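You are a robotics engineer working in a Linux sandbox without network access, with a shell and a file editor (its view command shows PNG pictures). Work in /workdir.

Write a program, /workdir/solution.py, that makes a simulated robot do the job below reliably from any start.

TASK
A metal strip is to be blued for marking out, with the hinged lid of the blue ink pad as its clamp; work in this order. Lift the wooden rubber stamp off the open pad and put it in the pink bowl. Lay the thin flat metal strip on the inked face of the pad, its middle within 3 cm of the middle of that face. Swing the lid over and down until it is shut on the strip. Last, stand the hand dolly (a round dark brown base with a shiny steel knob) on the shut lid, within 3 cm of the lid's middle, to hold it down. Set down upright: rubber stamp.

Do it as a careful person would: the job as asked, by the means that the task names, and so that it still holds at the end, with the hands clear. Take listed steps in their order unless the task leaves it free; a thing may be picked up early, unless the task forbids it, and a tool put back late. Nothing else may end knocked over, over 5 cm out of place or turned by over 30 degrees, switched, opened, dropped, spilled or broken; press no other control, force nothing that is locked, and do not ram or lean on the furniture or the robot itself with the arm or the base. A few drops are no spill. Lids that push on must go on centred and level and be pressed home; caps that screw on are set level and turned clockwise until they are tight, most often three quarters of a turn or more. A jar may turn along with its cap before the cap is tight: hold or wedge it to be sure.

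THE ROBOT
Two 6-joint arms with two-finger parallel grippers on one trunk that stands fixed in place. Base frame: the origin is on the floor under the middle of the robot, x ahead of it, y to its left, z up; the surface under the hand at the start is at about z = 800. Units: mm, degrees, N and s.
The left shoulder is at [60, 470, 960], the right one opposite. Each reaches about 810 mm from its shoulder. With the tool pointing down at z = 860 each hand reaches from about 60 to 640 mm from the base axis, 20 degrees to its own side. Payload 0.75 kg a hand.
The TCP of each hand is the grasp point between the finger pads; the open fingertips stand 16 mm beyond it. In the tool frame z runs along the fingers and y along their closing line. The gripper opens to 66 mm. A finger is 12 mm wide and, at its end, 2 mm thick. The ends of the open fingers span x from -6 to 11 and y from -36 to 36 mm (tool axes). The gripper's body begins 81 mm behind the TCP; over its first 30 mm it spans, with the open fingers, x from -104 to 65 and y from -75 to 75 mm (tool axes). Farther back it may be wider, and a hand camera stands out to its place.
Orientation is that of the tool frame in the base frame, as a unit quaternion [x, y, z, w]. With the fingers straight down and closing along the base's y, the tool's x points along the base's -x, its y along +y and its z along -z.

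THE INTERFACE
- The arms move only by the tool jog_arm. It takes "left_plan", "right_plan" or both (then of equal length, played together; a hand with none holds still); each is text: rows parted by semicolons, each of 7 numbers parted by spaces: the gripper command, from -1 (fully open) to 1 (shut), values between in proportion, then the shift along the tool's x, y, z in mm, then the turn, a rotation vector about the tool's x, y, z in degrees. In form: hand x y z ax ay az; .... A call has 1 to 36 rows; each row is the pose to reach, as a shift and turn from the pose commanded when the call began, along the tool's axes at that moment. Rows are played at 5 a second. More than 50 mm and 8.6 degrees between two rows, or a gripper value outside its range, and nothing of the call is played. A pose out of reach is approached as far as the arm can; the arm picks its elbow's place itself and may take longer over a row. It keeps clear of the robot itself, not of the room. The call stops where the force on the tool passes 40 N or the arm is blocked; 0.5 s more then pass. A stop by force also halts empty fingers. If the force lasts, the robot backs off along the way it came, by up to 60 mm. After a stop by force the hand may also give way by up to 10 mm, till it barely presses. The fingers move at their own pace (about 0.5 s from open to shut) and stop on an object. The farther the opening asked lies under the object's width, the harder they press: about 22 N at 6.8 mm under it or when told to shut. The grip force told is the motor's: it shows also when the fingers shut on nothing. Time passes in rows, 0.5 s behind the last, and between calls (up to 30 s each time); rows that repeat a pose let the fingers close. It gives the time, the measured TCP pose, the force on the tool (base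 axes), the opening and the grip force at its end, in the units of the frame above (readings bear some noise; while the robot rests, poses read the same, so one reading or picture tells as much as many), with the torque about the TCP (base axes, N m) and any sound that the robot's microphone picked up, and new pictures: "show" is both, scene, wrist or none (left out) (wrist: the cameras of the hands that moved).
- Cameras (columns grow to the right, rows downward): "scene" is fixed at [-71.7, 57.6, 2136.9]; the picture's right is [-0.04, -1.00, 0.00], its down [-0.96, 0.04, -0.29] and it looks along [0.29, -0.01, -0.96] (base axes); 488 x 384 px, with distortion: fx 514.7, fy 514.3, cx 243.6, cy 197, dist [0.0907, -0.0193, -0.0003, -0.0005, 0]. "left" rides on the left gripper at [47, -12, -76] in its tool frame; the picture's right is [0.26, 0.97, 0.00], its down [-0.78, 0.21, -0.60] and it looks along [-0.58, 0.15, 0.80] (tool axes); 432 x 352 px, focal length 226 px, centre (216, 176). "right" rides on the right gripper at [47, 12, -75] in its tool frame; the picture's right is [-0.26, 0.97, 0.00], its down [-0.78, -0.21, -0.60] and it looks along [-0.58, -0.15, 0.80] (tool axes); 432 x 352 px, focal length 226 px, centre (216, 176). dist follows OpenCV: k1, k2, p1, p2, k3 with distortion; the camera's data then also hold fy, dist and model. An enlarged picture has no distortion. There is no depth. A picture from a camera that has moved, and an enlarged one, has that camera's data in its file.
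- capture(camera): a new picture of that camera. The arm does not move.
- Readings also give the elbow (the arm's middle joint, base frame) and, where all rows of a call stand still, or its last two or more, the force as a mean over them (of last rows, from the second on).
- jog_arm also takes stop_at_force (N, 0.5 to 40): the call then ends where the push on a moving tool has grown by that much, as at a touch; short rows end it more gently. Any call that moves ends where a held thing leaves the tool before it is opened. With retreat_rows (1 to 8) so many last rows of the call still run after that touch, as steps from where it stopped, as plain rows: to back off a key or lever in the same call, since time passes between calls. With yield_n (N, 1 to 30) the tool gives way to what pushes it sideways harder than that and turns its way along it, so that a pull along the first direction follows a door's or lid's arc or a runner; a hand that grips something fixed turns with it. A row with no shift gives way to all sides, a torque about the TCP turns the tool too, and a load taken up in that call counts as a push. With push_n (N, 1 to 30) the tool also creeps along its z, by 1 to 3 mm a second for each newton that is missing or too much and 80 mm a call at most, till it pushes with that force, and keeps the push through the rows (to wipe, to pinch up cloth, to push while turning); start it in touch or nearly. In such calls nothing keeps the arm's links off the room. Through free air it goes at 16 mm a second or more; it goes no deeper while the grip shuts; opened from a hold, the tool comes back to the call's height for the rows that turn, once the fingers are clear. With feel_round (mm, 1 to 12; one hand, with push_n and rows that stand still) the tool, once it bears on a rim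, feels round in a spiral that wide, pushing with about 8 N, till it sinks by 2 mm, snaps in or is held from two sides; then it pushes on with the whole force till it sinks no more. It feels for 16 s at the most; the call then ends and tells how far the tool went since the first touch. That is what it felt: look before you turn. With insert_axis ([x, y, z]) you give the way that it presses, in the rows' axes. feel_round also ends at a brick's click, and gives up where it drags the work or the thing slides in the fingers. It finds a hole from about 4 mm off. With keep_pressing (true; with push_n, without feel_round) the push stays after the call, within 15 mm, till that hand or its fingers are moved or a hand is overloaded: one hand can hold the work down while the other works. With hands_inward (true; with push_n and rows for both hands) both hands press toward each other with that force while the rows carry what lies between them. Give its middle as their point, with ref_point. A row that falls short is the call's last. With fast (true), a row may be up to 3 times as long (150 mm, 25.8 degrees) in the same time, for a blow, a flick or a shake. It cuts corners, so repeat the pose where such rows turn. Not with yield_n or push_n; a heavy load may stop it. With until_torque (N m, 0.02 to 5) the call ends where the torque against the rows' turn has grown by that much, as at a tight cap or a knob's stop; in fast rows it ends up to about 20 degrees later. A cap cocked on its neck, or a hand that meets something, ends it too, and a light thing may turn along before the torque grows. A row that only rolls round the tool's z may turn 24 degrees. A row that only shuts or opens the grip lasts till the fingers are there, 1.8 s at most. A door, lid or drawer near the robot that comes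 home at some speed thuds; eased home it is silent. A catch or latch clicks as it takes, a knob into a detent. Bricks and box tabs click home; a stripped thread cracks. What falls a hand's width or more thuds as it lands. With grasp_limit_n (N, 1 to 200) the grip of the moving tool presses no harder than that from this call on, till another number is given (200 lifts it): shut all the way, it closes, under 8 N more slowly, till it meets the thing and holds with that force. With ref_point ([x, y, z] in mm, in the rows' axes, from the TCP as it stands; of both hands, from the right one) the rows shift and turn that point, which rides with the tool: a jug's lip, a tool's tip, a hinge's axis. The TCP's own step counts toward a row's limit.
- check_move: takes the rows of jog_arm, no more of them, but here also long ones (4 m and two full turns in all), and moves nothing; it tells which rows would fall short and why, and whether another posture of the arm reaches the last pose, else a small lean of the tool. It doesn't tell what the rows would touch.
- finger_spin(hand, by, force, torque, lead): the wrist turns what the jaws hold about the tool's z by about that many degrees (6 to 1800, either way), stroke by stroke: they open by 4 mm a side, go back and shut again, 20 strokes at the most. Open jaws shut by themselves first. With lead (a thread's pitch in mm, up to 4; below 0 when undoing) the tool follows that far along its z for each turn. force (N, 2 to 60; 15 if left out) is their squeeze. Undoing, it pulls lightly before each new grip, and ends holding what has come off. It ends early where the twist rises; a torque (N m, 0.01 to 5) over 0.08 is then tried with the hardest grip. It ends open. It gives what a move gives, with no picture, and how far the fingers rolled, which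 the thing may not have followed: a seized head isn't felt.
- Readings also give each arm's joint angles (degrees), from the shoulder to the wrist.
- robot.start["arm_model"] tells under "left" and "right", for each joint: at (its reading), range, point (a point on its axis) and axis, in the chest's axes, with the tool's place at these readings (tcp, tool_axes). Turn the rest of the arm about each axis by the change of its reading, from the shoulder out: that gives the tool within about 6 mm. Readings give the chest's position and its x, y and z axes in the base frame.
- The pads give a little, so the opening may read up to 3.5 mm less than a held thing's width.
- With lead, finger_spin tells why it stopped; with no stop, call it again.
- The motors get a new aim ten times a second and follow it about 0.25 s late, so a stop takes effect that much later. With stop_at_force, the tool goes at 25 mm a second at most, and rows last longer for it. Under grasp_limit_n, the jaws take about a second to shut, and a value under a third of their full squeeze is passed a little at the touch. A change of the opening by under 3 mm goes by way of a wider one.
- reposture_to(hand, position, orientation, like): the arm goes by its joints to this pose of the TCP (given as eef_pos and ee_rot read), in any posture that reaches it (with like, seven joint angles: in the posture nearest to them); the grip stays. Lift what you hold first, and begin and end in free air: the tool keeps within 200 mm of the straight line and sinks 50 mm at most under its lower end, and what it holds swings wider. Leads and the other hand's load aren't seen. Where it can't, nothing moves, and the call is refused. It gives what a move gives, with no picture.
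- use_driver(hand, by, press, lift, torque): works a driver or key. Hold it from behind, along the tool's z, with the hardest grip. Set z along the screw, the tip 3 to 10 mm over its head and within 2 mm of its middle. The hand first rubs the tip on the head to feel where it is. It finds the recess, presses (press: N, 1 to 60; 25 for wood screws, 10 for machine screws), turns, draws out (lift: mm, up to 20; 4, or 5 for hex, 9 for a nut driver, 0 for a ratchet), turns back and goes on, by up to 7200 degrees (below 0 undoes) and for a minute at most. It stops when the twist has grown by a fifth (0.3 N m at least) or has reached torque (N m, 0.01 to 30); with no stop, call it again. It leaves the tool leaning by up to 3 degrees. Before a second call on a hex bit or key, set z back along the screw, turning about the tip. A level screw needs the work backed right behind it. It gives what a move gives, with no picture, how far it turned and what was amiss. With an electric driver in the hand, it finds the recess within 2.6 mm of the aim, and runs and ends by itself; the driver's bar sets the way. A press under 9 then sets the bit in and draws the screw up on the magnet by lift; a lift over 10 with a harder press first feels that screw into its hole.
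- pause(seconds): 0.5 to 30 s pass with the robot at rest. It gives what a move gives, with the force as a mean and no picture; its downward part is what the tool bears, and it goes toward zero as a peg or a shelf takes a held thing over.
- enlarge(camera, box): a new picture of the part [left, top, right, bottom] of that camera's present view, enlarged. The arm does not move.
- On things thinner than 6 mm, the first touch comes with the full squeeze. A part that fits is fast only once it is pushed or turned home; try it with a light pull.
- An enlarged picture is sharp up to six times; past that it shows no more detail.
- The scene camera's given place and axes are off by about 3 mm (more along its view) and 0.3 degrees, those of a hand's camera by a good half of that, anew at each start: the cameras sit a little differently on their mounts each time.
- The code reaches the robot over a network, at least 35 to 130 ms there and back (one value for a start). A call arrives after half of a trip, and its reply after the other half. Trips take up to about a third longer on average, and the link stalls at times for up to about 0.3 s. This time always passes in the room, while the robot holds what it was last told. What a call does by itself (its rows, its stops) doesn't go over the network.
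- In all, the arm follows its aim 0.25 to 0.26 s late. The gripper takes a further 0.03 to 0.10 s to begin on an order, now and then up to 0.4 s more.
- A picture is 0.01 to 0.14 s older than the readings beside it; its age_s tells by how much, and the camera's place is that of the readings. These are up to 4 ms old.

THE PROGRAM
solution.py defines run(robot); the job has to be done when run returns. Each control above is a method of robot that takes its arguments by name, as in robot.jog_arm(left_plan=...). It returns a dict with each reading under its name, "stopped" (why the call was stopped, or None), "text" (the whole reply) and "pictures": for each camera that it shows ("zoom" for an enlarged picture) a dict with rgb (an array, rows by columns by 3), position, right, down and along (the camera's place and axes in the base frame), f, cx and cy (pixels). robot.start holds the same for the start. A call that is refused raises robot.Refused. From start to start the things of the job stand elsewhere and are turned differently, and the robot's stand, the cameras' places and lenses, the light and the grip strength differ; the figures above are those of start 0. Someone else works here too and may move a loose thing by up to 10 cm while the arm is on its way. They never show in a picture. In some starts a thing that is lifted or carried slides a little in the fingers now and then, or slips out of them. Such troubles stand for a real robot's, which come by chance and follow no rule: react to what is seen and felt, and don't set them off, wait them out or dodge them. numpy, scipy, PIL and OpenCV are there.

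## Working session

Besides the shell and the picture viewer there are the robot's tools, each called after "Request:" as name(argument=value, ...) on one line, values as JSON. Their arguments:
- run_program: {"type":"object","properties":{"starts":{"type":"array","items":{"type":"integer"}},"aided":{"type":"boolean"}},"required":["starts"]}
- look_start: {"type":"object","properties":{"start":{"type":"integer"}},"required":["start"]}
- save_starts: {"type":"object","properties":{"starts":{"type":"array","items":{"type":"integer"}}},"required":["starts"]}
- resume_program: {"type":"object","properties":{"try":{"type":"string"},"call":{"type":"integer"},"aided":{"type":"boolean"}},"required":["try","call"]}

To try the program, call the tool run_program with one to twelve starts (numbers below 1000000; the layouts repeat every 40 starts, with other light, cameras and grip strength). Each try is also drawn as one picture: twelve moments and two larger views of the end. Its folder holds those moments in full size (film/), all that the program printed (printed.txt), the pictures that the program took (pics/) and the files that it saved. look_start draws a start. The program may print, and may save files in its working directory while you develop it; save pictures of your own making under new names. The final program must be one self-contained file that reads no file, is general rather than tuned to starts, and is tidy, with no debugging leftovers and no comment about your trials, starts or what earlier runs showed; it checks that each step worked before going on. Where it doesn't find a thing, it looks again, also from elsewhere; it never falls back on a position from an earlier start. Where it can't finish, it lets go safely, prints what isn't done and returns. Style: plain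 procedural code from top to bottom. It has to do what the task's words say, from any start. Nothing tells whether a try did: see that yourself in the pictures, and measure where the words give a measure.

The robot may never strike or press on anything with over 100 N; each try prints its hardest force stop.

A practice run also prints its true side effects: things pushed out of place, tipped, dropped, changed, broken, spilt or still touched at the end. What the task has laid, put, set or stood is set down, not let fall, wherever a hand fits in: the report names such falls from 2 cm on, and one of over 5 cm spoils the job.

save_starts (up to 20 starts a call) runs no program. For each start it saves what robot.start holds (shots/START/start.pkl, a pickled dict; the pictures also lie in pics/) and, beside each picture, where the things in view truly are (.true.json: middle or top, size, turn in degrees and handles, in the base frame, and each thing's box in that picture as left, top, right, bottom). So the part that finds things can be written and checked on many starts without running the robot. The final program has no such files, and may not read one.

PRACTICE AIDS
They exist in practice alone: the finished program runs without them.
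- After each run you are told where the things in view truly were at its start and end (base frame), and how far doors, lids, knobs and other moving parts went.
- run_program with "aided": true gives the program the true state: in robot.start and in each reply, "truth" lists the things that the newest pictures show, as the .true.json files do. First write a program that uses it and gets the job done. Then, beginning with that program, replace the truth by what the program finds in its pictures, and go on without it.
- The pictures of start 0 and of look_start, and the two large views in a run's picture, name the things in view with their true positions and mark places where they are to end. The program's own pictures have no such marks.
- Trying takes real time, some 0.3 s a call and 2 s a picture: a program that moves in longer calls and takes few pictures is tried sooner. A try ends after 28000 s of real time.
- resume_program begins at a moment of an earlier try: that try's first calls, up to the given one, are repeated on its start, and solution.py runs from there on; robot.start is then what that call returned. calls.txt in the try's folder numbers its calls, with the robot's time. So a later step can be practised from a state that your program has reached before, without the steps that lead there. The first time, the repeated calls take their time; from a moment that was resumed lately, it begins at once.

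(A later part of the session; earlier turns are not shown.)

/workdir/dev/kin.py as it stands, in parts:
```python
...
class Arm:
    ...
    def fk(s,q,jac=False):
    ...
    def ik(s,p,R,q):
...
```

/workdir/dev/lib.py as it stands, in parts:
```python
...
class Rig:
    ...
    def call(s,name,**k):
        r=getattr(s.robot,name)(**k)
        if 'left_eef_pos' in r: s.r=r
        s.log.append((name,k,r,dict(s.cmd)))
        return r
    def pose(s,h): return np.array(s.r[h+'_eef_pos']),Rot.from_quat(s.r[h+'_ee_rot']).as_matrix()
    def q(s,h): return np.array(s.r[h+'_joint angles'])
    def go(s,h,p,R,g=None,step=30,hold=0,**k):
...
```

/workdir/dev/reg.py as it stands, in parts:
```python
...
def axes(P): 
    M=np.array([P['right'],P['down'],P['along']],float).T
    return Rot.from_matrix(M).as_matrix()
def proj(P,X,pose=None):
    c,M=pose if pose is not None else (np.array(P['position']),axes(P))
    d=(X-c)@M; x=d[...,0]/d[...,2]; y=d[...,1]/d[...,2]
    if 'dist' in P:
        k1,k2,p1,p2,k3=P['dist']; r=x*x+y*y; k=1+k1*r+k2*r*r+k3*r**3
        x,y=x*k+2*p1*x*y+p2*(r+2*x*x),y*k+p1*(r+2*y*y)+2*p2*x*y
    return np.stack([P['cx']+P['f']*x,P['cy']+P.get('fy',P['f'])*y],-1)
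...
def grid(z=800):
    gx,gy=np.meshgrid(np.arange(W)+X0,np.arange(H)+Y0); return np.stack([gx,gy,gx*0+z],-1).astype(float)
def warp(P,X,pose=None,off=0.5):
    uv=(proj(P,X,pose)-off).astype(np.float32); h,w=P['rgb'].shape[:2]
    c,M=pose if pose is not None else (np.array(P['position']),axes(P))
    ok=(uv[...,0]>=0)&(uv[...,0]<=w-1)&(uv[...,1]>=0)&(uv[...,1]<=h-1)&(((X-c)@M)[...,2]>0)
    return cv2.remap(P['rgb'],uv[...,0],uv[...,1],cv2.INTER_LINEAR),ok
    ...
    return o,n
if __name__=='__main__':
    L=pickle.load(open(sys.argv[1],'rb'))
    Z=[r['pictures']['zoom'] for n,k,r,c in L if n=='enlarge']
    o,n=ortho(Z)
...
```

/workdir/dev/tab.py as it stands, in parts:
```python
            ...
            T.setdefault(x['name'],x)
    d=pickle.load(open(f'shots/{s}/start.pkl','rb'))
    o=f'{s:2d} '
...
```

View /workdir/dev/a.png

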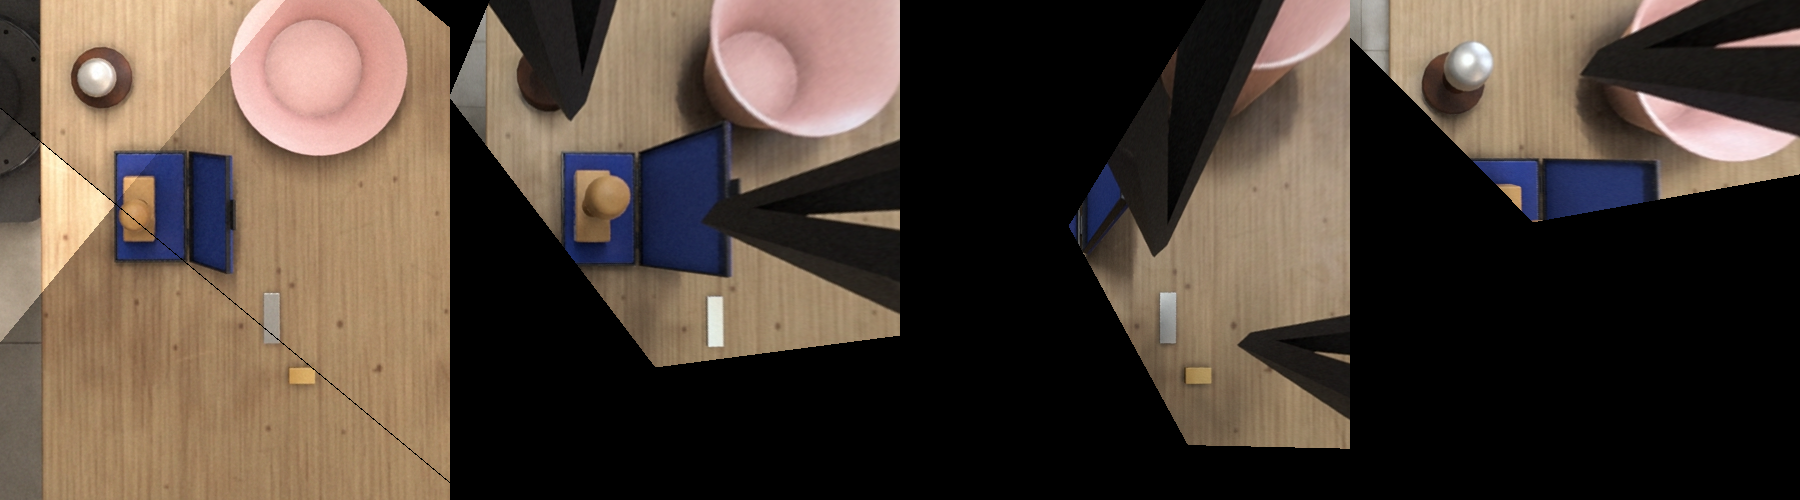

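```bash
cd /workdir; cat > dev/reg2.py <<'E'
from reg import *
from scipy.optimize import least_squares
def woodmask(im,ok,ref=None):
    im=cv2.GaussianBlur(im.astype(np.float32),(0,0),1)+3
    l=np.log(im); c=np.stack([l[...,0]-l[...,1],l[...,1]-l[...,2]],-1)
    warm=ok&(c[...,0]>0.05)&(c[...,1]>0.15)&(im[...,0]>60)
    if warm.sum()<100: return warm
    m=np.median(c[warm],axis=0); lm=np.median(l[...,0][warm])
    g=ok&(np.abs(c[...,0]-m[0])<0.14)&(np.abs(c[...,1]-m[1])<0.17)&(l[...,0]>lm-0.9)
    g=cv2.morphologyEx(g.astype(np.uint8),cv2.MORPH_CLOSE,np.ones((5,5)))
    return cv2.erode(g,np.ones((7,7)))>0
def grain(im,m):
    g=np.log(im.astype(np.float32).sum(-1)+10); w=m.astype(np.float32)
    b=lambda s: cv2.GaussianBlur(g*w,(0,0),s)/(cv2.GaussianBlur(w,(0,0),s)+1e-3)
    return np.clip(b(1.0)-b(4),-.12,.12)*w
def mapof(Z):
    X=grid(); o=np.zeros((H,W),np.float32); n=np.zeros((H,W),bool)
    for P in Z:
        im,ok=warp(P,X); m=woodmask(im,ok); o[m]=grain(im,m)[m]; n|=m
    return o,n
def register(P,mp,verbose=False):
    o,n=mp; c0,M0=np.array(P['position']),axes(P); X=grid()
    x=np.zeros(6)
    pose=lambda x:(c0+x[:3],Rot.from_rotvec(x[3:],degrees=True).as_matrix()@M0)
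    wm=woodmask(P['rgb'],np.ones(P['rgb'].shape[:2],bool))
    for S,tol in ((28,3),(8,1.5),(4,1.)):
        im,ok=warp(P,X,pose(x)); m=warp({**P,'rgb':wm.astype(np.uint8)*255},X,pose(x))[0]>250
        d=X-pose(x)[0]; dist=np.linalg.norm(d,axis=-1)
        m&=ok&(dist**2/np.abs(d[...,2])<700)
        g=grain(im,m); r=18
        A=[];B=[];Q=[]
        for y in range(r+S,H-r-S,12):
            for xx in range(r+S,W-r-S,12):
                if not m[y,xx] or m[y-r:y+r+1,xx-r:xx+r+1].mean()<0.7 or n[y-r:y+r+1,xx-r:xx+r+1].mean()<0.5: continue
                s=cv2.matchTemplate(o[y-r-S:y+r+S+1,xx-r-S:xx+r+S+1],g[y-r:y+r+1,xx-r:xx+r+1],cv2.TM_CCORR_NORMED)
                _,v,_,(i,j)=cv2.minMaxLoc(s)
                if v<0.4 or min(i,j)==0 or max(i,j)==2*S: continue
                hx=s[j,i-1]+s[j,i+1]-2*v; hy=s[j-1,i]+s[j+1,i]-2*v
                di=(s[j,i-1]-s[j,i+1])/(2*hx-1e-9); dj=(s[j-1,i]-s[j+1,i])/(2*hy-1e-9)
                A.append(X[y,xx]);B.append(X[y,xx]+[i+di-S,j+dj-S,0]);Q.append((np.sqrt(-hx/.1),np.sqrt(-hy/.1)))
        if len(A)<8: return None
        A=np.array(A);B=np.array(B);Q=np.clip(Q,0,1); rays=(A-pose(x)[0])@pose(x)[1]
        def res(x):
            c,M=pose(x); d=rays@M.T
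            return (c+d*((800-c[2])/d[:,2:]))[:,:2]-B[:,:2]
        for sc in ((10,4,2) if S>10 else (tol,.5)):
            x=least_squares(lambda x:np.r_[(res(x)*Q).ravel(),x[:3]/20*sc/3,x[3:]/10*sc/3],x,loss='cauchy',f_scale=sc).x
        e=np.linalg.norm(res(x)*Q,axis=1)
    return x,pose(x),len(A),(e<.7).mean()
if __name__=='__main__':
  for f in sys.argv[1:]:
    L=pickle.load(open(f,'rb')); print(f)
    mp=mapof([r['pictures']['zoom'] for n,k,r,c in L if n=='enlarge'][:4]); out=[]
    for i,(n,k,r,c) in enumerate(L):
        if 'left_eef_pos' in r: last=r
        if n=='capture' and k['camera']!='scene':
            h=k['camera'];P=r['pictures'][h]; t=time.time(); g=register(P,mp)
            if g is None: print(h,'none'); continue
            x,(cc,M),N,fr=g; p=np.array(last[h+'_eef_pos']); Rt=Rot.from_quat(last[h+'_ee_rot']).as_matrix()
            dR=Rot.from_rotvec(x[3:],degrees=True).as_matrix(); dp=cc+dR@(p-P['position'])-p
            print(h[0],np.array(last[h+'_joint angles'])[[0,1,3,4,5,6]].round(),'dtcp',dp,'rot',x[3:],'tool',Rt.T@x[3:],N,round(fr,2))
            out.append((i,h,cc,M,dp,x,N,fr))
    pickle.dump(out,open(f.replace('log','reg'),'wb'))
E
time python3 dev/reg2.py runs/005_start{3,9}/log.pkl
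```

```text
runs/005_start3/log.pkl
l [52. 21. 73.  0. 86.  0.] dtcp [-1.3 -2.4  0.5] rot [-0.6 -2.4  0.1] tool [-1.5 -1.9 -0.1] 275 0.91
l [53. 23. 79.  0. 78.  0.] dtcp [-1.7 -2.8  0.8] rot [-0.7 -2.3 -0.1] tool [-1.4 -2.   0.1] 210 0.93
l [54.  8. 96. -3. 63. 10.] dtcp [-1.8 -2.7  3.1] rot [-0.9 -2.1 -0.4] tool [-0.8 -2.2  0.5] 223 0.86
l [54. 11. 98. -3. 55. 10.] dtcp [-2.3 -3.4  3.7] rot [-1.  -2.  -0.4] tool [-0.6 -2.1  0.6] 151 0.92
l [ 57.  -4. 117.  -9.  40.  17.] dtcp [-3.7 -3.3  5.1] rot [-1.3 -1.8 -0.9] tool [ 0.1 -2.2  0.9] 140 0.89
l [ 56.   3. 115. -10.  33.  17.] dtcp [-4.8 -4.5  5.4] rot [-1.2 -1.6 -1. ] tool [ 0.2 -2.   1. ] 112 0.94
l [ 32.  26.  72.   0.  82. -11.] dtcp [-0.4 -0.4  1. ] rot [ 0.3 -2.5 -0.1] tool [-1.9 -1.6  0.1] 474 0.96
l [ 32.  30.  79.   0.  70. -11.] dtcp [-0.1 -0.7  1. ] rot [ 0.2 -2.4 -0.4] tool [-1.8 -1.7  0.5] 329 0.93
l [34. 13. 96. -3. 58. 14.] dtcp [-0.6 -1.2  3.4] rot [-0.1 -2.3 -0.6] tool [-0.7 -2.2  0.7] 414 0.95
l [34. 19. 98. -4. 47. 14.] dtcp [-1.5 -1.5  3.3] rot [-0.3 -2.2 -0.9] tool [-0.3 -2.2  1. ] 282 0.93
l [ 36.   1. 115. -10.  37.  19.] dtcp [-1.8 -2.8  5.8] rot [-0.6 -2.1 -1. ] tool [ 0.2 -2.1  1.1] 338 0.95
l [64. 46. 35. -0. 99. -9.] dtcp [-3.4 -3.8  1.1] rot [-1.1 -2.1  0.5] tool [-1.6 -1.6 -0.5] 362 0.95
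l [64. 46. 46. -0. 89. -9.] dtcp [-3.6 -3.8  0.6] rot [-1.1 -2.1  0.2] tool [-1.7 -1.7 -0.2] 323 0.94
l [65. 26. 74. -2. 67.  5.] dtcp [-3.9 -4.   3.3] rot [-1.2 -1.9 -0.2] tool [-1.  -2.   0.4] 265 0.98
l [65. 29. 75. -2. 60.  5.] dtcp [-4.3 -3.9  3.2] rot [-1.3 -1.8 -0.3] tool [-0.8 -2.   0.5] 251 0.98
l [ 69.  14.  99. -13.  42.  24.] dtcp [-6.7 -4.4  5.7] rot [-1.6 -1.3 -0.9] tool [ 0.4 -2.1  0.8] 201 0.87
l [ 68.  20.  95. -14.  37.  24.] dtcp [-7.2 -4.3  4.7] rot [-1.8 -1.4 -1.2] tool [ 0.6 -2.3  1. ] 199 0.95
r [ 60.  24.  76.   8.  51. -17.] dtcp [-1.2  6.5  3.1] rot [ 0.9 -0.7  0.6] tool [ 0.1 -1.  -0.7] 169 0.95
r [ 61.  34.  68.   8.  49. -16.] dtcp [-1.   7.4  3.9] rot [ 0.8 -0.7  0.5] tool [ 0.1 -0.9 -0.7] 165 0.98
r [ 67.  18.  99. -22.  22.  28.] dtcp [-2.9  8.   3.3] rot [ 0.6 -0.7  0.8] tool [-0.4 -0.9 -0.8] 67 0.94
r [ 67.  26.  89. -20.  21.  26.] dtcp [-2.8  6.8  3.5] rot [ 0.7 -0.7  0.8] tool [-0.4 -1.  -0.8] 77 0.99
r [ 58.  15. 109.  75.  13. -84.] dtcp [0.4 6.3 3.6] rot [-0.9 -1.1 -0.7] tool [ 1.4  0.5 -0.7] 30 0.87
r [ 59.  25.  98.  79.  12. -86.] dtcp [1.4 2.9 1.9] rot [-0.2 -0.9 -0.5] tool [ 1.  -0.1 -0.5] 26 1.0
r [61. 30. 63.  0. 87. -6.] dtcp [-1.   8.3  1.5] rot [ 1.2 -0.1  0.9] tool [-0.4 -1.2 -0.9] 222 0.93
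r [61. 31. 69.  0. 79. -6.] dtcp [-1.2  8.5  1.9] rot [ 1.1 -0.1  0.9] tool [-0.3 -1.1 -0.8] 155 0.9
r [61. 16. 90. -0. 61.  2.] dtcp [-1.4  7.7  2.3] rot [ 1.1 -0.5  0.9] tool [-0.3 -1.1 -0.8] 159 0.94
r [61. 20. 90. -0. 54.  2.] dtcp [-1.6  8.1  2.7] rot [ 1.  -0.5  0.8] tool [-0.3 -1.1 -0.8] 129 0.91
r [ 57.   4. 111.  11.  37. -20.] dtcp [-1.2  7.   2.9] rot [ 0.8 -0.9  0.6] tool [ 0.2 -1.  -0.8] 130 0.88
r [ 58.  11. 109.  12.  31. -20.] dtcp [-1.1  6.9  2.9] rot [ 0.9 -1.   0.6] tool [ 0.2 -1.2 -0.8] 97 0.88
runs/005_start9/log.pkl
l [49. 44. 35. -4. 86. 15.] dtcp [-6.8 -5.6  7.4] rot [-1.4 -1.4 -0.9] tool [ 0.7 -1.9  0.8] 322 0.96
l [49. 50. 34. -4. 82. 15.] dtcp [-6.8 -6.5  7.4] rot [-1.5 -1.4 -1. ] tool [ 0.7 -2.   0.9] 199 0.95
l [47. 26. 77. -1. 50.  2.] dtcp [-6.8 -4.6  7.7] rot [-1.2 -1.4 -0.8] tool [ 0.2 -1.9  0.8] 232 0.94
l [47. 32. 71. -1. 48.  2.] dtcp [-7.2 -4.8  7.9] rot [-1.3 -1.7 -0.8] tool [ 0.2 -2.1  0.8] 187 0.95
l [ 43.  17. 100.  21.  21. -27.] dtcp [-5.7 -1.1  8.1] rot [-0.9 -2.  -0.2] tool [-0.6 -2.   0.9] 100 0.98
l [ 44.  25.  91.  18.  20. -24.] dtcp [-6.2 -1.7  8.3] rot [-0.9 -2.  -0. ] tool [-0.7 -1.9  0.8] 89 0.99
l [35. 37. 54. -2. 73. 10.] dtcp [-5.5 -4.8  6.4] rot [-1.3 -1.9 -1.2] tool [ 0.6 -2.3  1.1] 322 0.95
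l [35. 45. 55. -2. 66. 10.] dtcp [-5.1 -5.3  6.4] rot [-1.1 -1.7 -1.1] tool [ 0.5 -2.   1. ] 255 0.97
l [ 32.  24.  83.   7.  45. -13.] dtcp [-4.6 -3.   7. ] rot [-0.8 -2.  -0.7] tool [-0.3 -2.   0.9] 229 0.91
l [63. 46. 37. -0. 82.  0.] dtcp [-7.4 -5.6  7.6] rot [-1.9 -1.1 -0.7] tool [ 0.1 -2.2  0.7] 328 0.88
l [63. 52. 35. -0. 79.  0.] dtcp [-8.2 -6.5  8. ] rot [-1.9 -1.1 -0.8] tool [ 0.2 -2.2  0.8] 299 0.94
l [ 59.  29.  75.  10.  50. -22.] dtcp [-6.5 -4.5  8.7] rot [-1.7 -1.5 -0.5] tool [-0.6 -2.   0.9] 223 0.95
l [ 60.  36.  69.  11.  47. -21.] dtcp [-7.  -4.3  8.9] rot [-1.8 -1.4 -0.4] tool [-0.6 -2.1  0.8] 241 0.97
l [ 59.  18.  98.  19.  22. -25.] dtcp [-6.3 -3.6  7. ] rot [-1.4 -2.  -0.4] tool [-0.7 -2.   1.2] 110 0.85
l [ 60.  28.  90.  20.  18. -26.] dtcp [-7.  -2.8  8.7] rot [-1.5 -1.8 -0.1] tool [-0.7 -2.1  0.8] 122 0.93
r [ 44.  28.  71.  10.  53. -20.] dtcp [-7.9 -0.1  1.4] rot [-1.  -2.  -0.7] tool [ 2.3 -0.1 -0.5] 187 0.96
r [ 45.  37.  63.  10.  52. -20.] dtcp [-8.2  1.   0.6] rot [-1.  -2.  -0.6] tool [ 2.2 -0.1 -0.6] 173 0.96
r [ 53.  20.  95. -25.  25.  35.] dtcp [-13.2   6.    4. ] rot [ 0.3 -1.6  0.9] tool [-0.  -1.4 -1.2] 91 0.89
r [ 52.  28.  85. -23.  24.  32.] dtcp [-13.4   6.3   3.2] rot [ 0.2 -1.9  0.9] tool [ 0.1 -1.6 -1.4] 76 0.93
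r [ 47.  16. 107.  37.   6. -39.] dtcp [-12.8   2.6   0.1] rot [-0.2 -1.8  1.1] tool [ 0.  -1.  -1.8] 37 0.78
r [ 47.  26.  96.  38.   6. -40.] dtcp [-12.8   4.5   0.2] rot [-0.1 -1.6  0.8] tool [ 0.1 -0.9 -1.5] 41 0.93
r [52. 25. 71.  0. 85. 11.] dtcp [-4.8 -0.1  2.1] rot [-1.1 -3.3 -0.9] tool [ 3.  -1.8  0.9] 412 0.92
r [52. 27. 76.  0. 77. 11.] dtcp [-5.7  0.2  2.1] rot [-1.  -3.1 -0.5] tool [ 2.8 -1.7  0.5] 319 0.91
r [53. 11. 95. -1. 61.  6.] dtcp [-6.   0.5  2.9] rot [-0.7 -2.6 -0.3] tool [ 2.4 -1.3 -0.2] 337 0.92
r [53. 15. 96. -1. 54.  6.] dtcp [-6.9  1.   3. ] rot [-0.5 -2.5 -0. ] tool [ 2.1 -1.3 -0.5] 265 0.91
r [ 57.  -0. 115. -12.  39.  23.] dtcp [-8.3  3.3  4. ] rot [ 0.  -2.   0.3] tool [ 1.  -1.5 -0.9] 330 0.94
r [ 56.   7. 114. -13.  32.  23.] dtcp [-10.3   3.3   3.3] rot [ 0.2 -2.   0.8] tool [ 0.7 -1.6 -1.3] 264 0.93
real	0m24.147s
user	0m23.190s
sys	0m1.637s
```

```bash
cd /workdir; cat > dev/side.py <<'E'
from reg import *
L=pickle.load(open('runs/005_start3/log.pkl','rb')); Rg=pickle.load(open('runs/005_start3/reg.pkl','rb'))
Z=pickle.load(open('runs/004_start3/log.pkl','rb')); Z=[r['pictures']['zoom'] for n,k,r in Z if n=='enlarge']
def show(P,pose,o,u,v,ur,vr,s=5):
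    a,b=np.meshgrid(np.arange(ur[0],ur[1],1/s),np.arange(vr[1],vr[0],-1/s))
    im,_=warp(P,np.array(o)+a[...,None]*u+b[...,None]*v,pose); im=np.clip(im*1.3,0,255).astype(np.uint8)
    for t in range(-100,100,10):
        for k in range(-100,100,10):
            cv2.circle(im,(int((t-ur[0])*s),int((vr[1]-k)*s)),2 if t and k else 4,(0,255,0),-1)
    return im
ims=[]
ex,ey,ez=np.eye(3)
ims.append(show(Z[0],None,[351,100,811],ex,ey,(-45,45),(-60,60)))
ims.append(show(Z[1],None,[303,-28,816],ex,ey,(-45,45),(-60,60)))
for j,c in ((22,[341,100,813]),(16,[303,-28,800])):
    i,h,cc,M,*_=Rg[j]; P=L[i][2]['pictures'][h]; d=np.array(c)-cc; d[2]=0; d/=np.linalg.norm(d); print(cc)
    ims.append(show(P,(cc,M),c,np.cross(d,ez),ez,(-45,45),(-30,90)))
cv2.imwrite('dev/a.png',np.hstack(ims)[:,:,::-1])
E
python3 dev/side.py
```

```text
[290.4 -19.9 933. ]
[221.3  47.7 959.9]
```

View /workdir/dev/a.png

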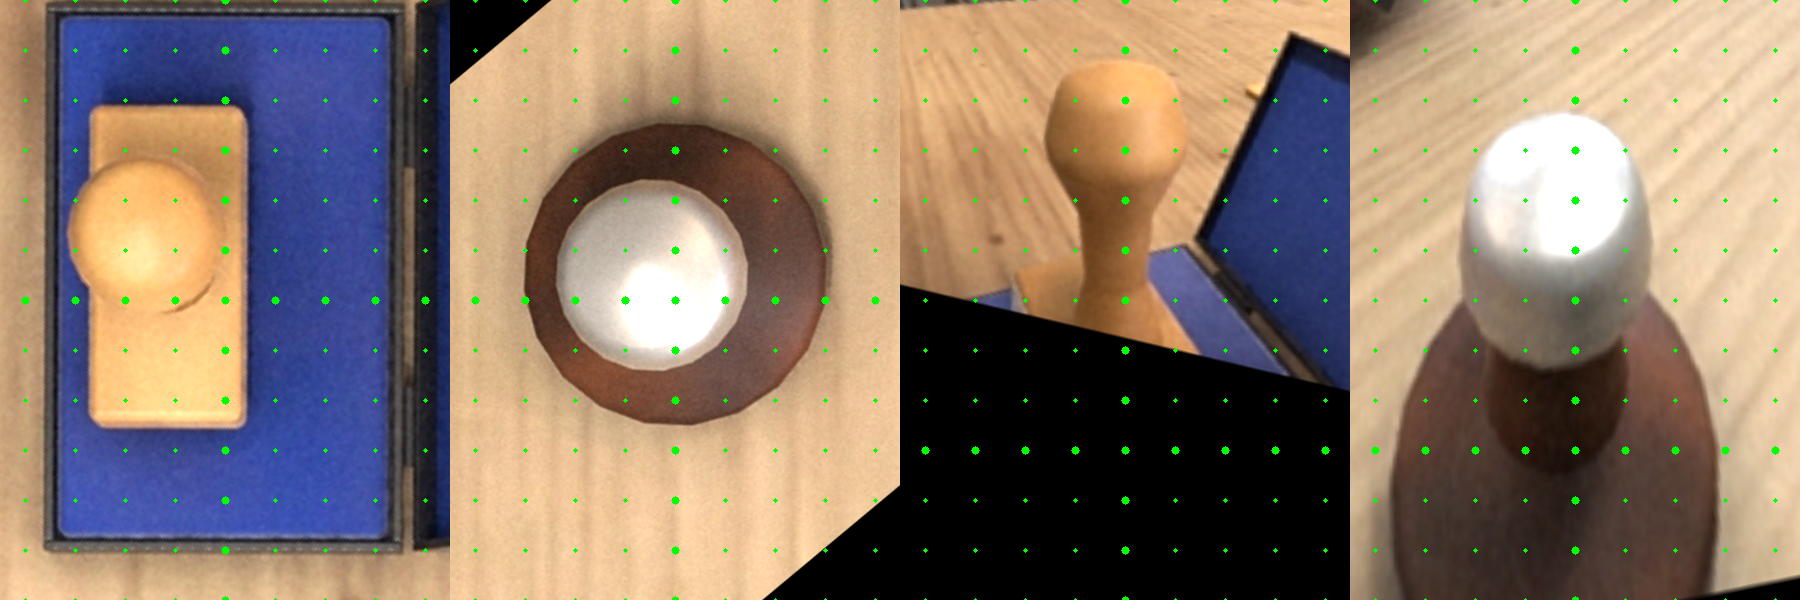

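```bash
cd /workdir; cat > dev/an2.py <<'E'
import pickle,sys,numpy as np
sys.path.insert(0,'dev')
from kin import *
np.set_printoptions(suppress=True,linewidth=200,precision=2)
I=[0,1,3,4,5,6]
for st in (3,9,32):
  L=pickle.load(open(f'runs/005_start{st}/log.pkl','rb')); S=L[0][2]
  for h in ('left','right'):
    A=Arm(S,h); qp=np.array(S[h+'_joint angles']); D=[]
    for n,k,r,c in L:
        if h+'_plan' not in k: continue
        if 'out of reach' in r['text']: break
        q=np.array(r[h+'_joint angles']); qc=A.ik(*c[h],q); p,R,J=A.fk(q,True)
        qm=A.ik(np.array(r[h+'_eef_pos']),Rot.from_quat(r[h+'_ee_rot']).as_matrix(),q)
        J[:3]/=1000; tau=J.T@np.r_[r[h+'_wrist_force'],r[h+'_moment']]
        el=np.array(r[h+'_elbow']); sh=np.array([60,470 if h=='left' else -470]); u=(p[:2]-sh)/np.linalg.norm(p[:2]-sh)
        wr=p-R[:,2]*200
        D.append(np.r_[(q-qc)[I],(q-qp)[I],tau,(el[:2]-sh)@u,(wr[:2]-sh)@u,(p[:2]-sh)@u]); qp=q
    D=np.array(D)
    if len(D)<20: continue
    print(st,h,len(D))
    for j in range(6):
        e,d,t=D[:,j],D[:,6+j],D[:,12+j]; f=np.polyfit(t,e,1)
        o=f'  j{j} e/tau {f} res {np.std(e-np.polyval(f,t)):.2f}'
        for nm,m in (('+',d>0.6),('-',d<-0.6)):
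            if m.sum()>2:
                o+=f' | {nm} {e[m].mean():.2f}±{e[m].std():.2f}'
                if j in(1,2):
                    x=(D[m,19] if j==1 else D[m,19]-D[m,18])/100; g=np.polyfit(x,e[m],1); o+=f' {g} res {np.std(e[m]-np.polyval(g,x)):.2f}'
        print(o)
E
python3 dev/an2.py
```

```text
3 left 51
  j0 e/tau [ 0.14 -0.04] res 0.21 | + -0.14±0.18 | - 0.15±0.37
  j1 e/tau [0.03 0.51] res 0.95 | + -0.51±0.39 [ 0.31 -1.94] res 0.34 | - 1.45±0.47 [ 0.45 -0.23] res 0.23
  j2 e/tau [ 0.11 -0.04] res 0.46 | + -0.47±0.45 [ 0.6  -2.19] res 0.44 | - 0.50±0.62 [ 1.15 -2.82] res 0.61
  j3 e/tau [ 0.23 -0.06] res 0.42 | + -0.14±0.57 | - 0.02±0.45
  j4 e/tau [-0.04  0.14] res 0.45 | + -0.23±0.39 | - 0.56±0.31
  j5 e/tau [ 0.49 -0.03] res 0.42 | + -0.27±0.34 | - 0.27±0.48
3 right 38
  j0 e/tau [ 0.18 -0.1 ] res 0.34 | + -0.20±0.09 | - -0.12±0.61
  j1 e/tau [0.17 0.04] res 0.88 | + -0.91±0.18 [ 0.05 -1.13] res 0.18 | - 1.20±0.45 [ 0.44 -0.41] res 0.23
  j2 e/tau [0.12 0.2 ] res 0.28 | + -0.22±0.37 [ 1.8  -5.27] res 0.22 | - 0.80±0.17 [ 0.32 -0.09] res 0.16
  j3 e/tau [-0.06  0.06] res 0.53 | + -0.24±0.79 | - 0.25±0.51
  j4 e/tau [-0.   -0.15] res 0.31 | + -0.41±0.13 | - 0.09±0.30
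  j5 e/tau [-3.89 -0.07] res 0.52 | + -0.32±0.57 | - 0.12±0.66
9 left 45
  j0 e/tau [0.21 0.06] res 0.13 | + -0.09±0.09 | - 0.19±0.14
  j1 e/tau [-0.02  0.77] res 1.19 | + -0.42±0.48 [ 0.67 -3.97] res 0.40 | - 1.96±0.70 [ 0.57 -0.6 ] res 0.28
  j2 e/tau [ 0.1  -0.31] res 0.75 | + -0.67±0.73 [-0.65  1.2 ] res 0.72 | - 0.03±0.91 [-2.48  7.21] res 0.87
  j3 e/tau [ 0.48 -0.17] res 0.47 | + -0.57±0.35 | - -0.16±0.69
  j4 e/tau [-0.03  0.24] res 0.58 | + -0.11±0.59 | - 0.66±0.44
  j5 e/tau [-2.71  0.28] res 0.38 | + 0.18±0.48 | - 0.47±0.29
32 right 38
  j0 e/tau [ 0.26 -0.03] res 0.18 | + -0.12±0.09 | - -0.03±0.31
  j1 e/tau [0.07 0.16] res 0.90 | + -0.87±0.21 [ 0.19 -1.74] res 0.18 | - 1.20±0.39 [ 0.38 -0.17] res 0.17
  j2 e/tau [0.11 0.07] res 0.34 | + -0.30±0.47 [ 2.24 -6.62] res 0.38 | - 0.70±0.24 [-0.36  1.73] res 0.23
  j3 e/tau [-0.33 -0.03] res 0.46 | + -0.22±0.54 | - 0.14±0.67
  j4 e/tau [-0.02 -0.01] res 0.42 | + -0.34±0.27 | - 0.37±0.36
  j5 e/tau [-2.01  0.01] res 0.42 | + -0.30±0.54 | - 0.21±0.47
```

```bash
cd /workdir; cat > dev/mod.py <<'E'
from reg import *
def box(x0,x1,y0,y1,z0,z1): return np.array([[x,y,z] for x in(x0,x1) for y in(y0,y1) for z in(z0,z1)],float)
def turned(*prof):
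    a=np.arange(24)*np.pi/12
    return np.vstack([np.c_[r*np.cos(a),r*np.sin(a),0*a+z] for r,z in prof])
def lid(phi,b=(0,73,0,9)):
    p=box(b[0],b[1],-55,55,b[2],b[3]); f=np.radians(phi)
    return np.c_[37-p[:,0]*np.cos(f)+p[:,2]*np.sin(f),p[:,1],11+p[:,0]*np.sin(f)+p[:,2]*np.cos(f)]
SH={'rubber stamp':[('orange',box(-15,15,-31,31,3,20)),('orange',turned((9,20),(6.5,38))),('orange',turned((6.5,38),(8,48))),('orange',turned((8,48),(12.5,56),(14,62),(12.5,70),(7,75),(0,76)))],
'hand dolly':[('brown',turned((30,0),(30,16),(26,20))),('brown',turned((13,20),(13,40))),('steel',turned((13,40),(18,47),(18,54),(12,61),(0,63)))],
'aluminium offcut':[('strip',box(-8,8,-25,25,0,3))],'pink bowl':[('pink',turned((48,0),(83,56))),('pink',turned((83,56))),('pink',turned((46,4)))],
'ink pad':[('blue',box(-36,36,-55,55,0,11)),('blue',lid(120.6))]}
def truth(things):
    return {t['name']:np.r_[t['centre'][:2],t['foot_top_z'][0]] for t in things if 'foot_top_z' in t}
if __name__=='__main__':
    L=pickle.load(open('runs/005_start3/log.pkl','rb')); Rg=pickle.load(open('runs/005_start3/reg.pkl','rb')); T=truth(L[0][2]['truth'])
    ims=[]
    for j,n in ((5,'ink pad'),(19,'ink pad'),(16,'hand dolly'),(28,'hand dolly')):
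        i,h,cc,M,*_=Rg[j]; P=L[i][2]['pictures'][h]; s=3
        im=cv2.resize(np.clip(P['rgb']*1.4,0,255).astype(np.uint8),None,fx=s,fy=s,interpolation=cv2.INTER_CUBIC)
        for nm in SH:
            for c,p in SH[nm]:
                X=p+T[nm]+[-.5,4.5,0]
                if (((X-cc)@M)[:,2]<10).any(): continue
                cv2.polylines(im,[cv2.convexHull((proj(P,X,(cc,M))*s).astype(np.int32))],True,(0,255,0),1)
        ims.append(im[:600,300:1100])
    cv2.imwrite('dev/a.png',np.vstack([np.hstack(ims[:2]),np.hstack(ims[2:])])[:,:,::-1])
E
python3 dev/mod.py
```

```text
(no output)
```

View /workdir/dev/a.png

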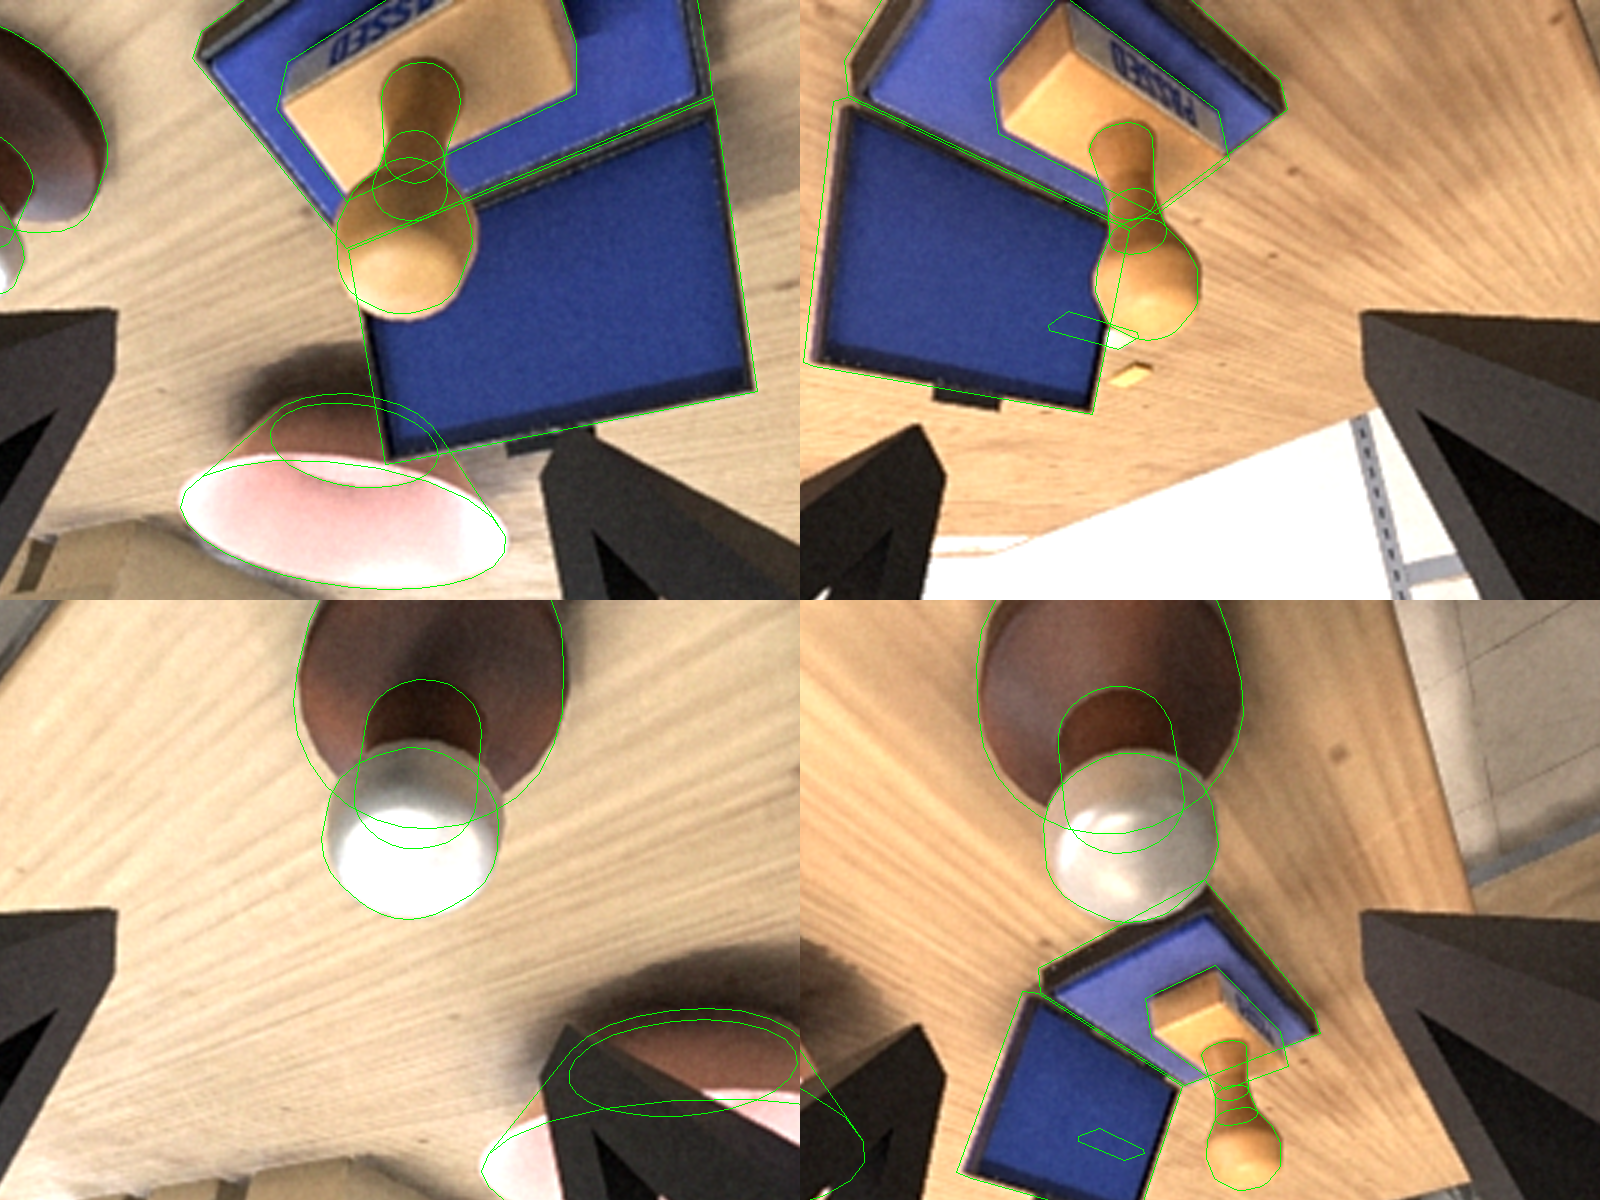

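```bash
cd /workdir; cat > dev/col.py <<'E'
from mod import *
import json,collections
def feats(rgb):
    l=np.log(cv2.GaussianBlur(rgb.astype(np.float32),(0,0),.7)+6)
    f=np.stack([l[...,1],l[...,0]-l[...,1],l[...,2]-l[...,1]],-1)
    warm=(f[...,1]>.08)&(f[...,1]<.45)&(f[...,2]<-.15)&(f[...,0]>4.1)
    m=np.median(f[warm],axis=0)
    return f-m,m,warm
def labels(P,pose,T,off):
    lab=np.zeros(P['rgb'].shape[:2],np.uint8); names=['']; c,M=pose; parts=[]
    for nm in ('ink pad','pink bowl','aluminium offcut','rubber stamp','hand dolly'):
        if nm in T:
            for cl,p in SH[nm][:None if nm!='pink bowl' else 2]:
                X=p+T[nm]+off
                if (((X-c)@M)[:,2]<10).any(): continue
                if nm=='pink bowl' and len(p)>30: cl='pinkout'
                if cl not in names: names.append(cl)
                cv2.fillConvexPoly(lab,cv2.convexHull((proj(P,X,pose)-.5).round().astype(np.int32)),names.index(cl))
    return lab,names
S=collections.defaultdict(list); Wd=[]
def add(P,pose,T,off,tag,er):
    f,m,warm=feats(P['rgb']); lab,names=labels(P,pose,T,off); Wd.append(m)
    for i,n in enumerate(names):
        k=cv2.erode((lab==i).astype(np.uint8),np.ones((er,er)))>0
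        if i==0: k&=warm; n='wood'
        if k.sum()>15: S[tag,n].append(np.percentile(f[k],[15,50,85],axis=0))
for s in range(40):
    if s in (3,8,12,14,19,24,25,27,33,34,36,37,39): continue
    P=pickle.load(open(f'shots/{s}/start.pkl','rb'))['pictures']['scene']; T=truth(json.load(open(f'shots/{s}/pics/000_scene.true.json'))['things'])
    add(P,(P['position'],axes(P)),T,0,'scene',5)
for st in (3,9,32):
    L=pickle.load(open(f'runs/005_start{st}/log.pkl','rb')); T=truth(L[0][2]['truth'])
    try: Rg=pickle.load(open(f'runs/005_start{st}/reg.pkl','rb'))
    except: continue
    for i,h,cc,M,*_ in Rg:
        P=L[i][2]['pictures'][h]; P['rgb']=P['rgb'][:130]; add(P,(cc,M),T,[0,4.5*(st==3),0],'hand',9)
np.set_printoptions(precision=2)
print('wood ref',np.percentile(Wd,[0,50,100],axis=0).T)
for k,v in sorted(S.items()):
    v=np.array(v); print(k,len(v),*[f'{nm}: med {np.percentile(v[:,1,c],[5,50,95])} p15 {np.median(v[:,0,c]):.2f} p85 {np.median(v[:,2,c]):.2f} |' for c,nm in enumerate('LRB')])
E
python3 dev/col.py
```

```text
wood ref [[ 4.48  4.9   5.15]
 [ 0.13  0.2   0.26]
 [-0.37 -0.29 -0.18]]
('hand', 'blue') 49 L: med [-1.25 -1.   -0.77] p15 -1.25 p85 -0.81 | R: med [-0.43 -0.37 -0.21] p15 -0.41 p85 -0.28 | B: med [0.49 0.87 0.92] p15 0.72 p85 0.91 |
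('hand', 'brown') 30 L: med [-1.25 -1.17 -0.79] p15 -1.45 p85 -0.84 | R: med [0.11 0.16 0.21] p15 0.08 p85 0.23 | B: med [-0.01  0.05  0.1 ] p15 -0.04 p85 0.12 |
('hand', 'orange') 36 L: med [-0.49 -0.24 -0.01] p15 -0.64 p85 0.05 | R: med [0.04 0.1  0.14] p15 0.06 p85 0.16 | B: med [-0.19 -0.15  0.01] p15 -0.26 p85 -0.08 |
('hand', 'pink') 9 L: med [-1.5   0.42  0.63] p15 0.30 p85 0.46 | R: med [-0.15 -0.03  0.12] p15 -0.06 p85 0.06 | B: med [0.2  0.25 0.27] p15 0.22 p85 0.27 |
('hand', 'pinkout') 6 L: med [-1.43 -0.71 -0.46] p15 -0.91 p85 -0.48 | R: med [-0.02  0.19  0.2 ] p15 0.05 p85 0.21 | B: med [-0.    0.05  0.29] p15 0.02 p85 0.15 |
('hand', 'steel') 32 L: med [-0.65  0.15  0.25] p15 -0.25 p85 0.44 | R: med [-0.15 -0.13 -0.09] p15 -0.16 p85 -0.09 | B: med [0.13 0.19 0.2 ] p15 0.15 p85 0.22 |
('hand', 'strip') 22 L: med [0.25 0.41 0.62] p15 0.36 p85 0.49 | R: med [-0.2  -0.17 -0.11] p15 -0.18 p85 -0.14 | B: med [0.15 0.21 0.25] p15 0.19 p85 0.21 |
('hand', 'wood') 56 L: med [-0.    0.01  0.03] p15 -0.14 p85 0.11 | R: med [-0. -0.  0.] p15 -0.02 p85 0.02 | B: med [-0. -0.  0.] p15 -0.02 p85 0.03 |
('scene', 'blue') 27 L: med [-1.13 -1.06 -0.99] p15 -1.27 p85 -0.85 | R: med [-0.4  -0.37 -0.34] p15 -0.45 p85 -0.21 | B: med [0.86 0.91 0.94] p15 0.56 p85 0.96 |
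('scene', 'brown') 27 L: med [-1.27 -0.94 -0.67] p15 -1.31 p85 -0.65 | R: med [0.08 0.14 0.17] p15 0.08 p85 0.20 | B: med [0.01 0.07 0.13] p15 -0.01 p85 0.13 |
('scene', 'orange') 27 L: med [-0.3  -0.09  0.02] p15 -0.35 p85 0.08 | R: med [0.08 0.09 0.11] p15 0.06 p85 0.13 | B: med [-0.18 -0.15 -0.13] p15 -0.21 p85 -0.08 |
('scene', 'pink') 18 L: med [0.2  0.26 0.31] p15 0.13 p85 0.38 | R: med [0.01 0.07 0.09] p15 0.00 p85 0.12 | B: med [0.19 0.21 0.23] p15 0.19 p85 0.23 |
('scene', 'steel') 27 L: med [-0.06  0.19  0.31] p15 -0.08 p85 0.40 | R: med [-0.15 -0.13 -0.11] p15 -0.16 p85 -0.11 | B: med [0.16 0.2  0.22] p15 0.17 p85 0.22 |
('scene', 'strip') 27 L: med [-0.16  0.2   0.51] p15 0.12 p85 0.22 | R: med [-0.17 -0.15 -0.08] p15 -0.16 p85 -0.13 | B: med [0.12 0.19 0.23] p15 0.17 p85 0.20 |
('scene', 'wood') 27 L: med [0. 0. 0.] p15 -0.20 p85 0.10 | R: med [-0. -0.  0.] p15 -0.02 p85 0.03 | B: med [-0. -0.  0.] p15 -0.03 p85 0.03 |
```

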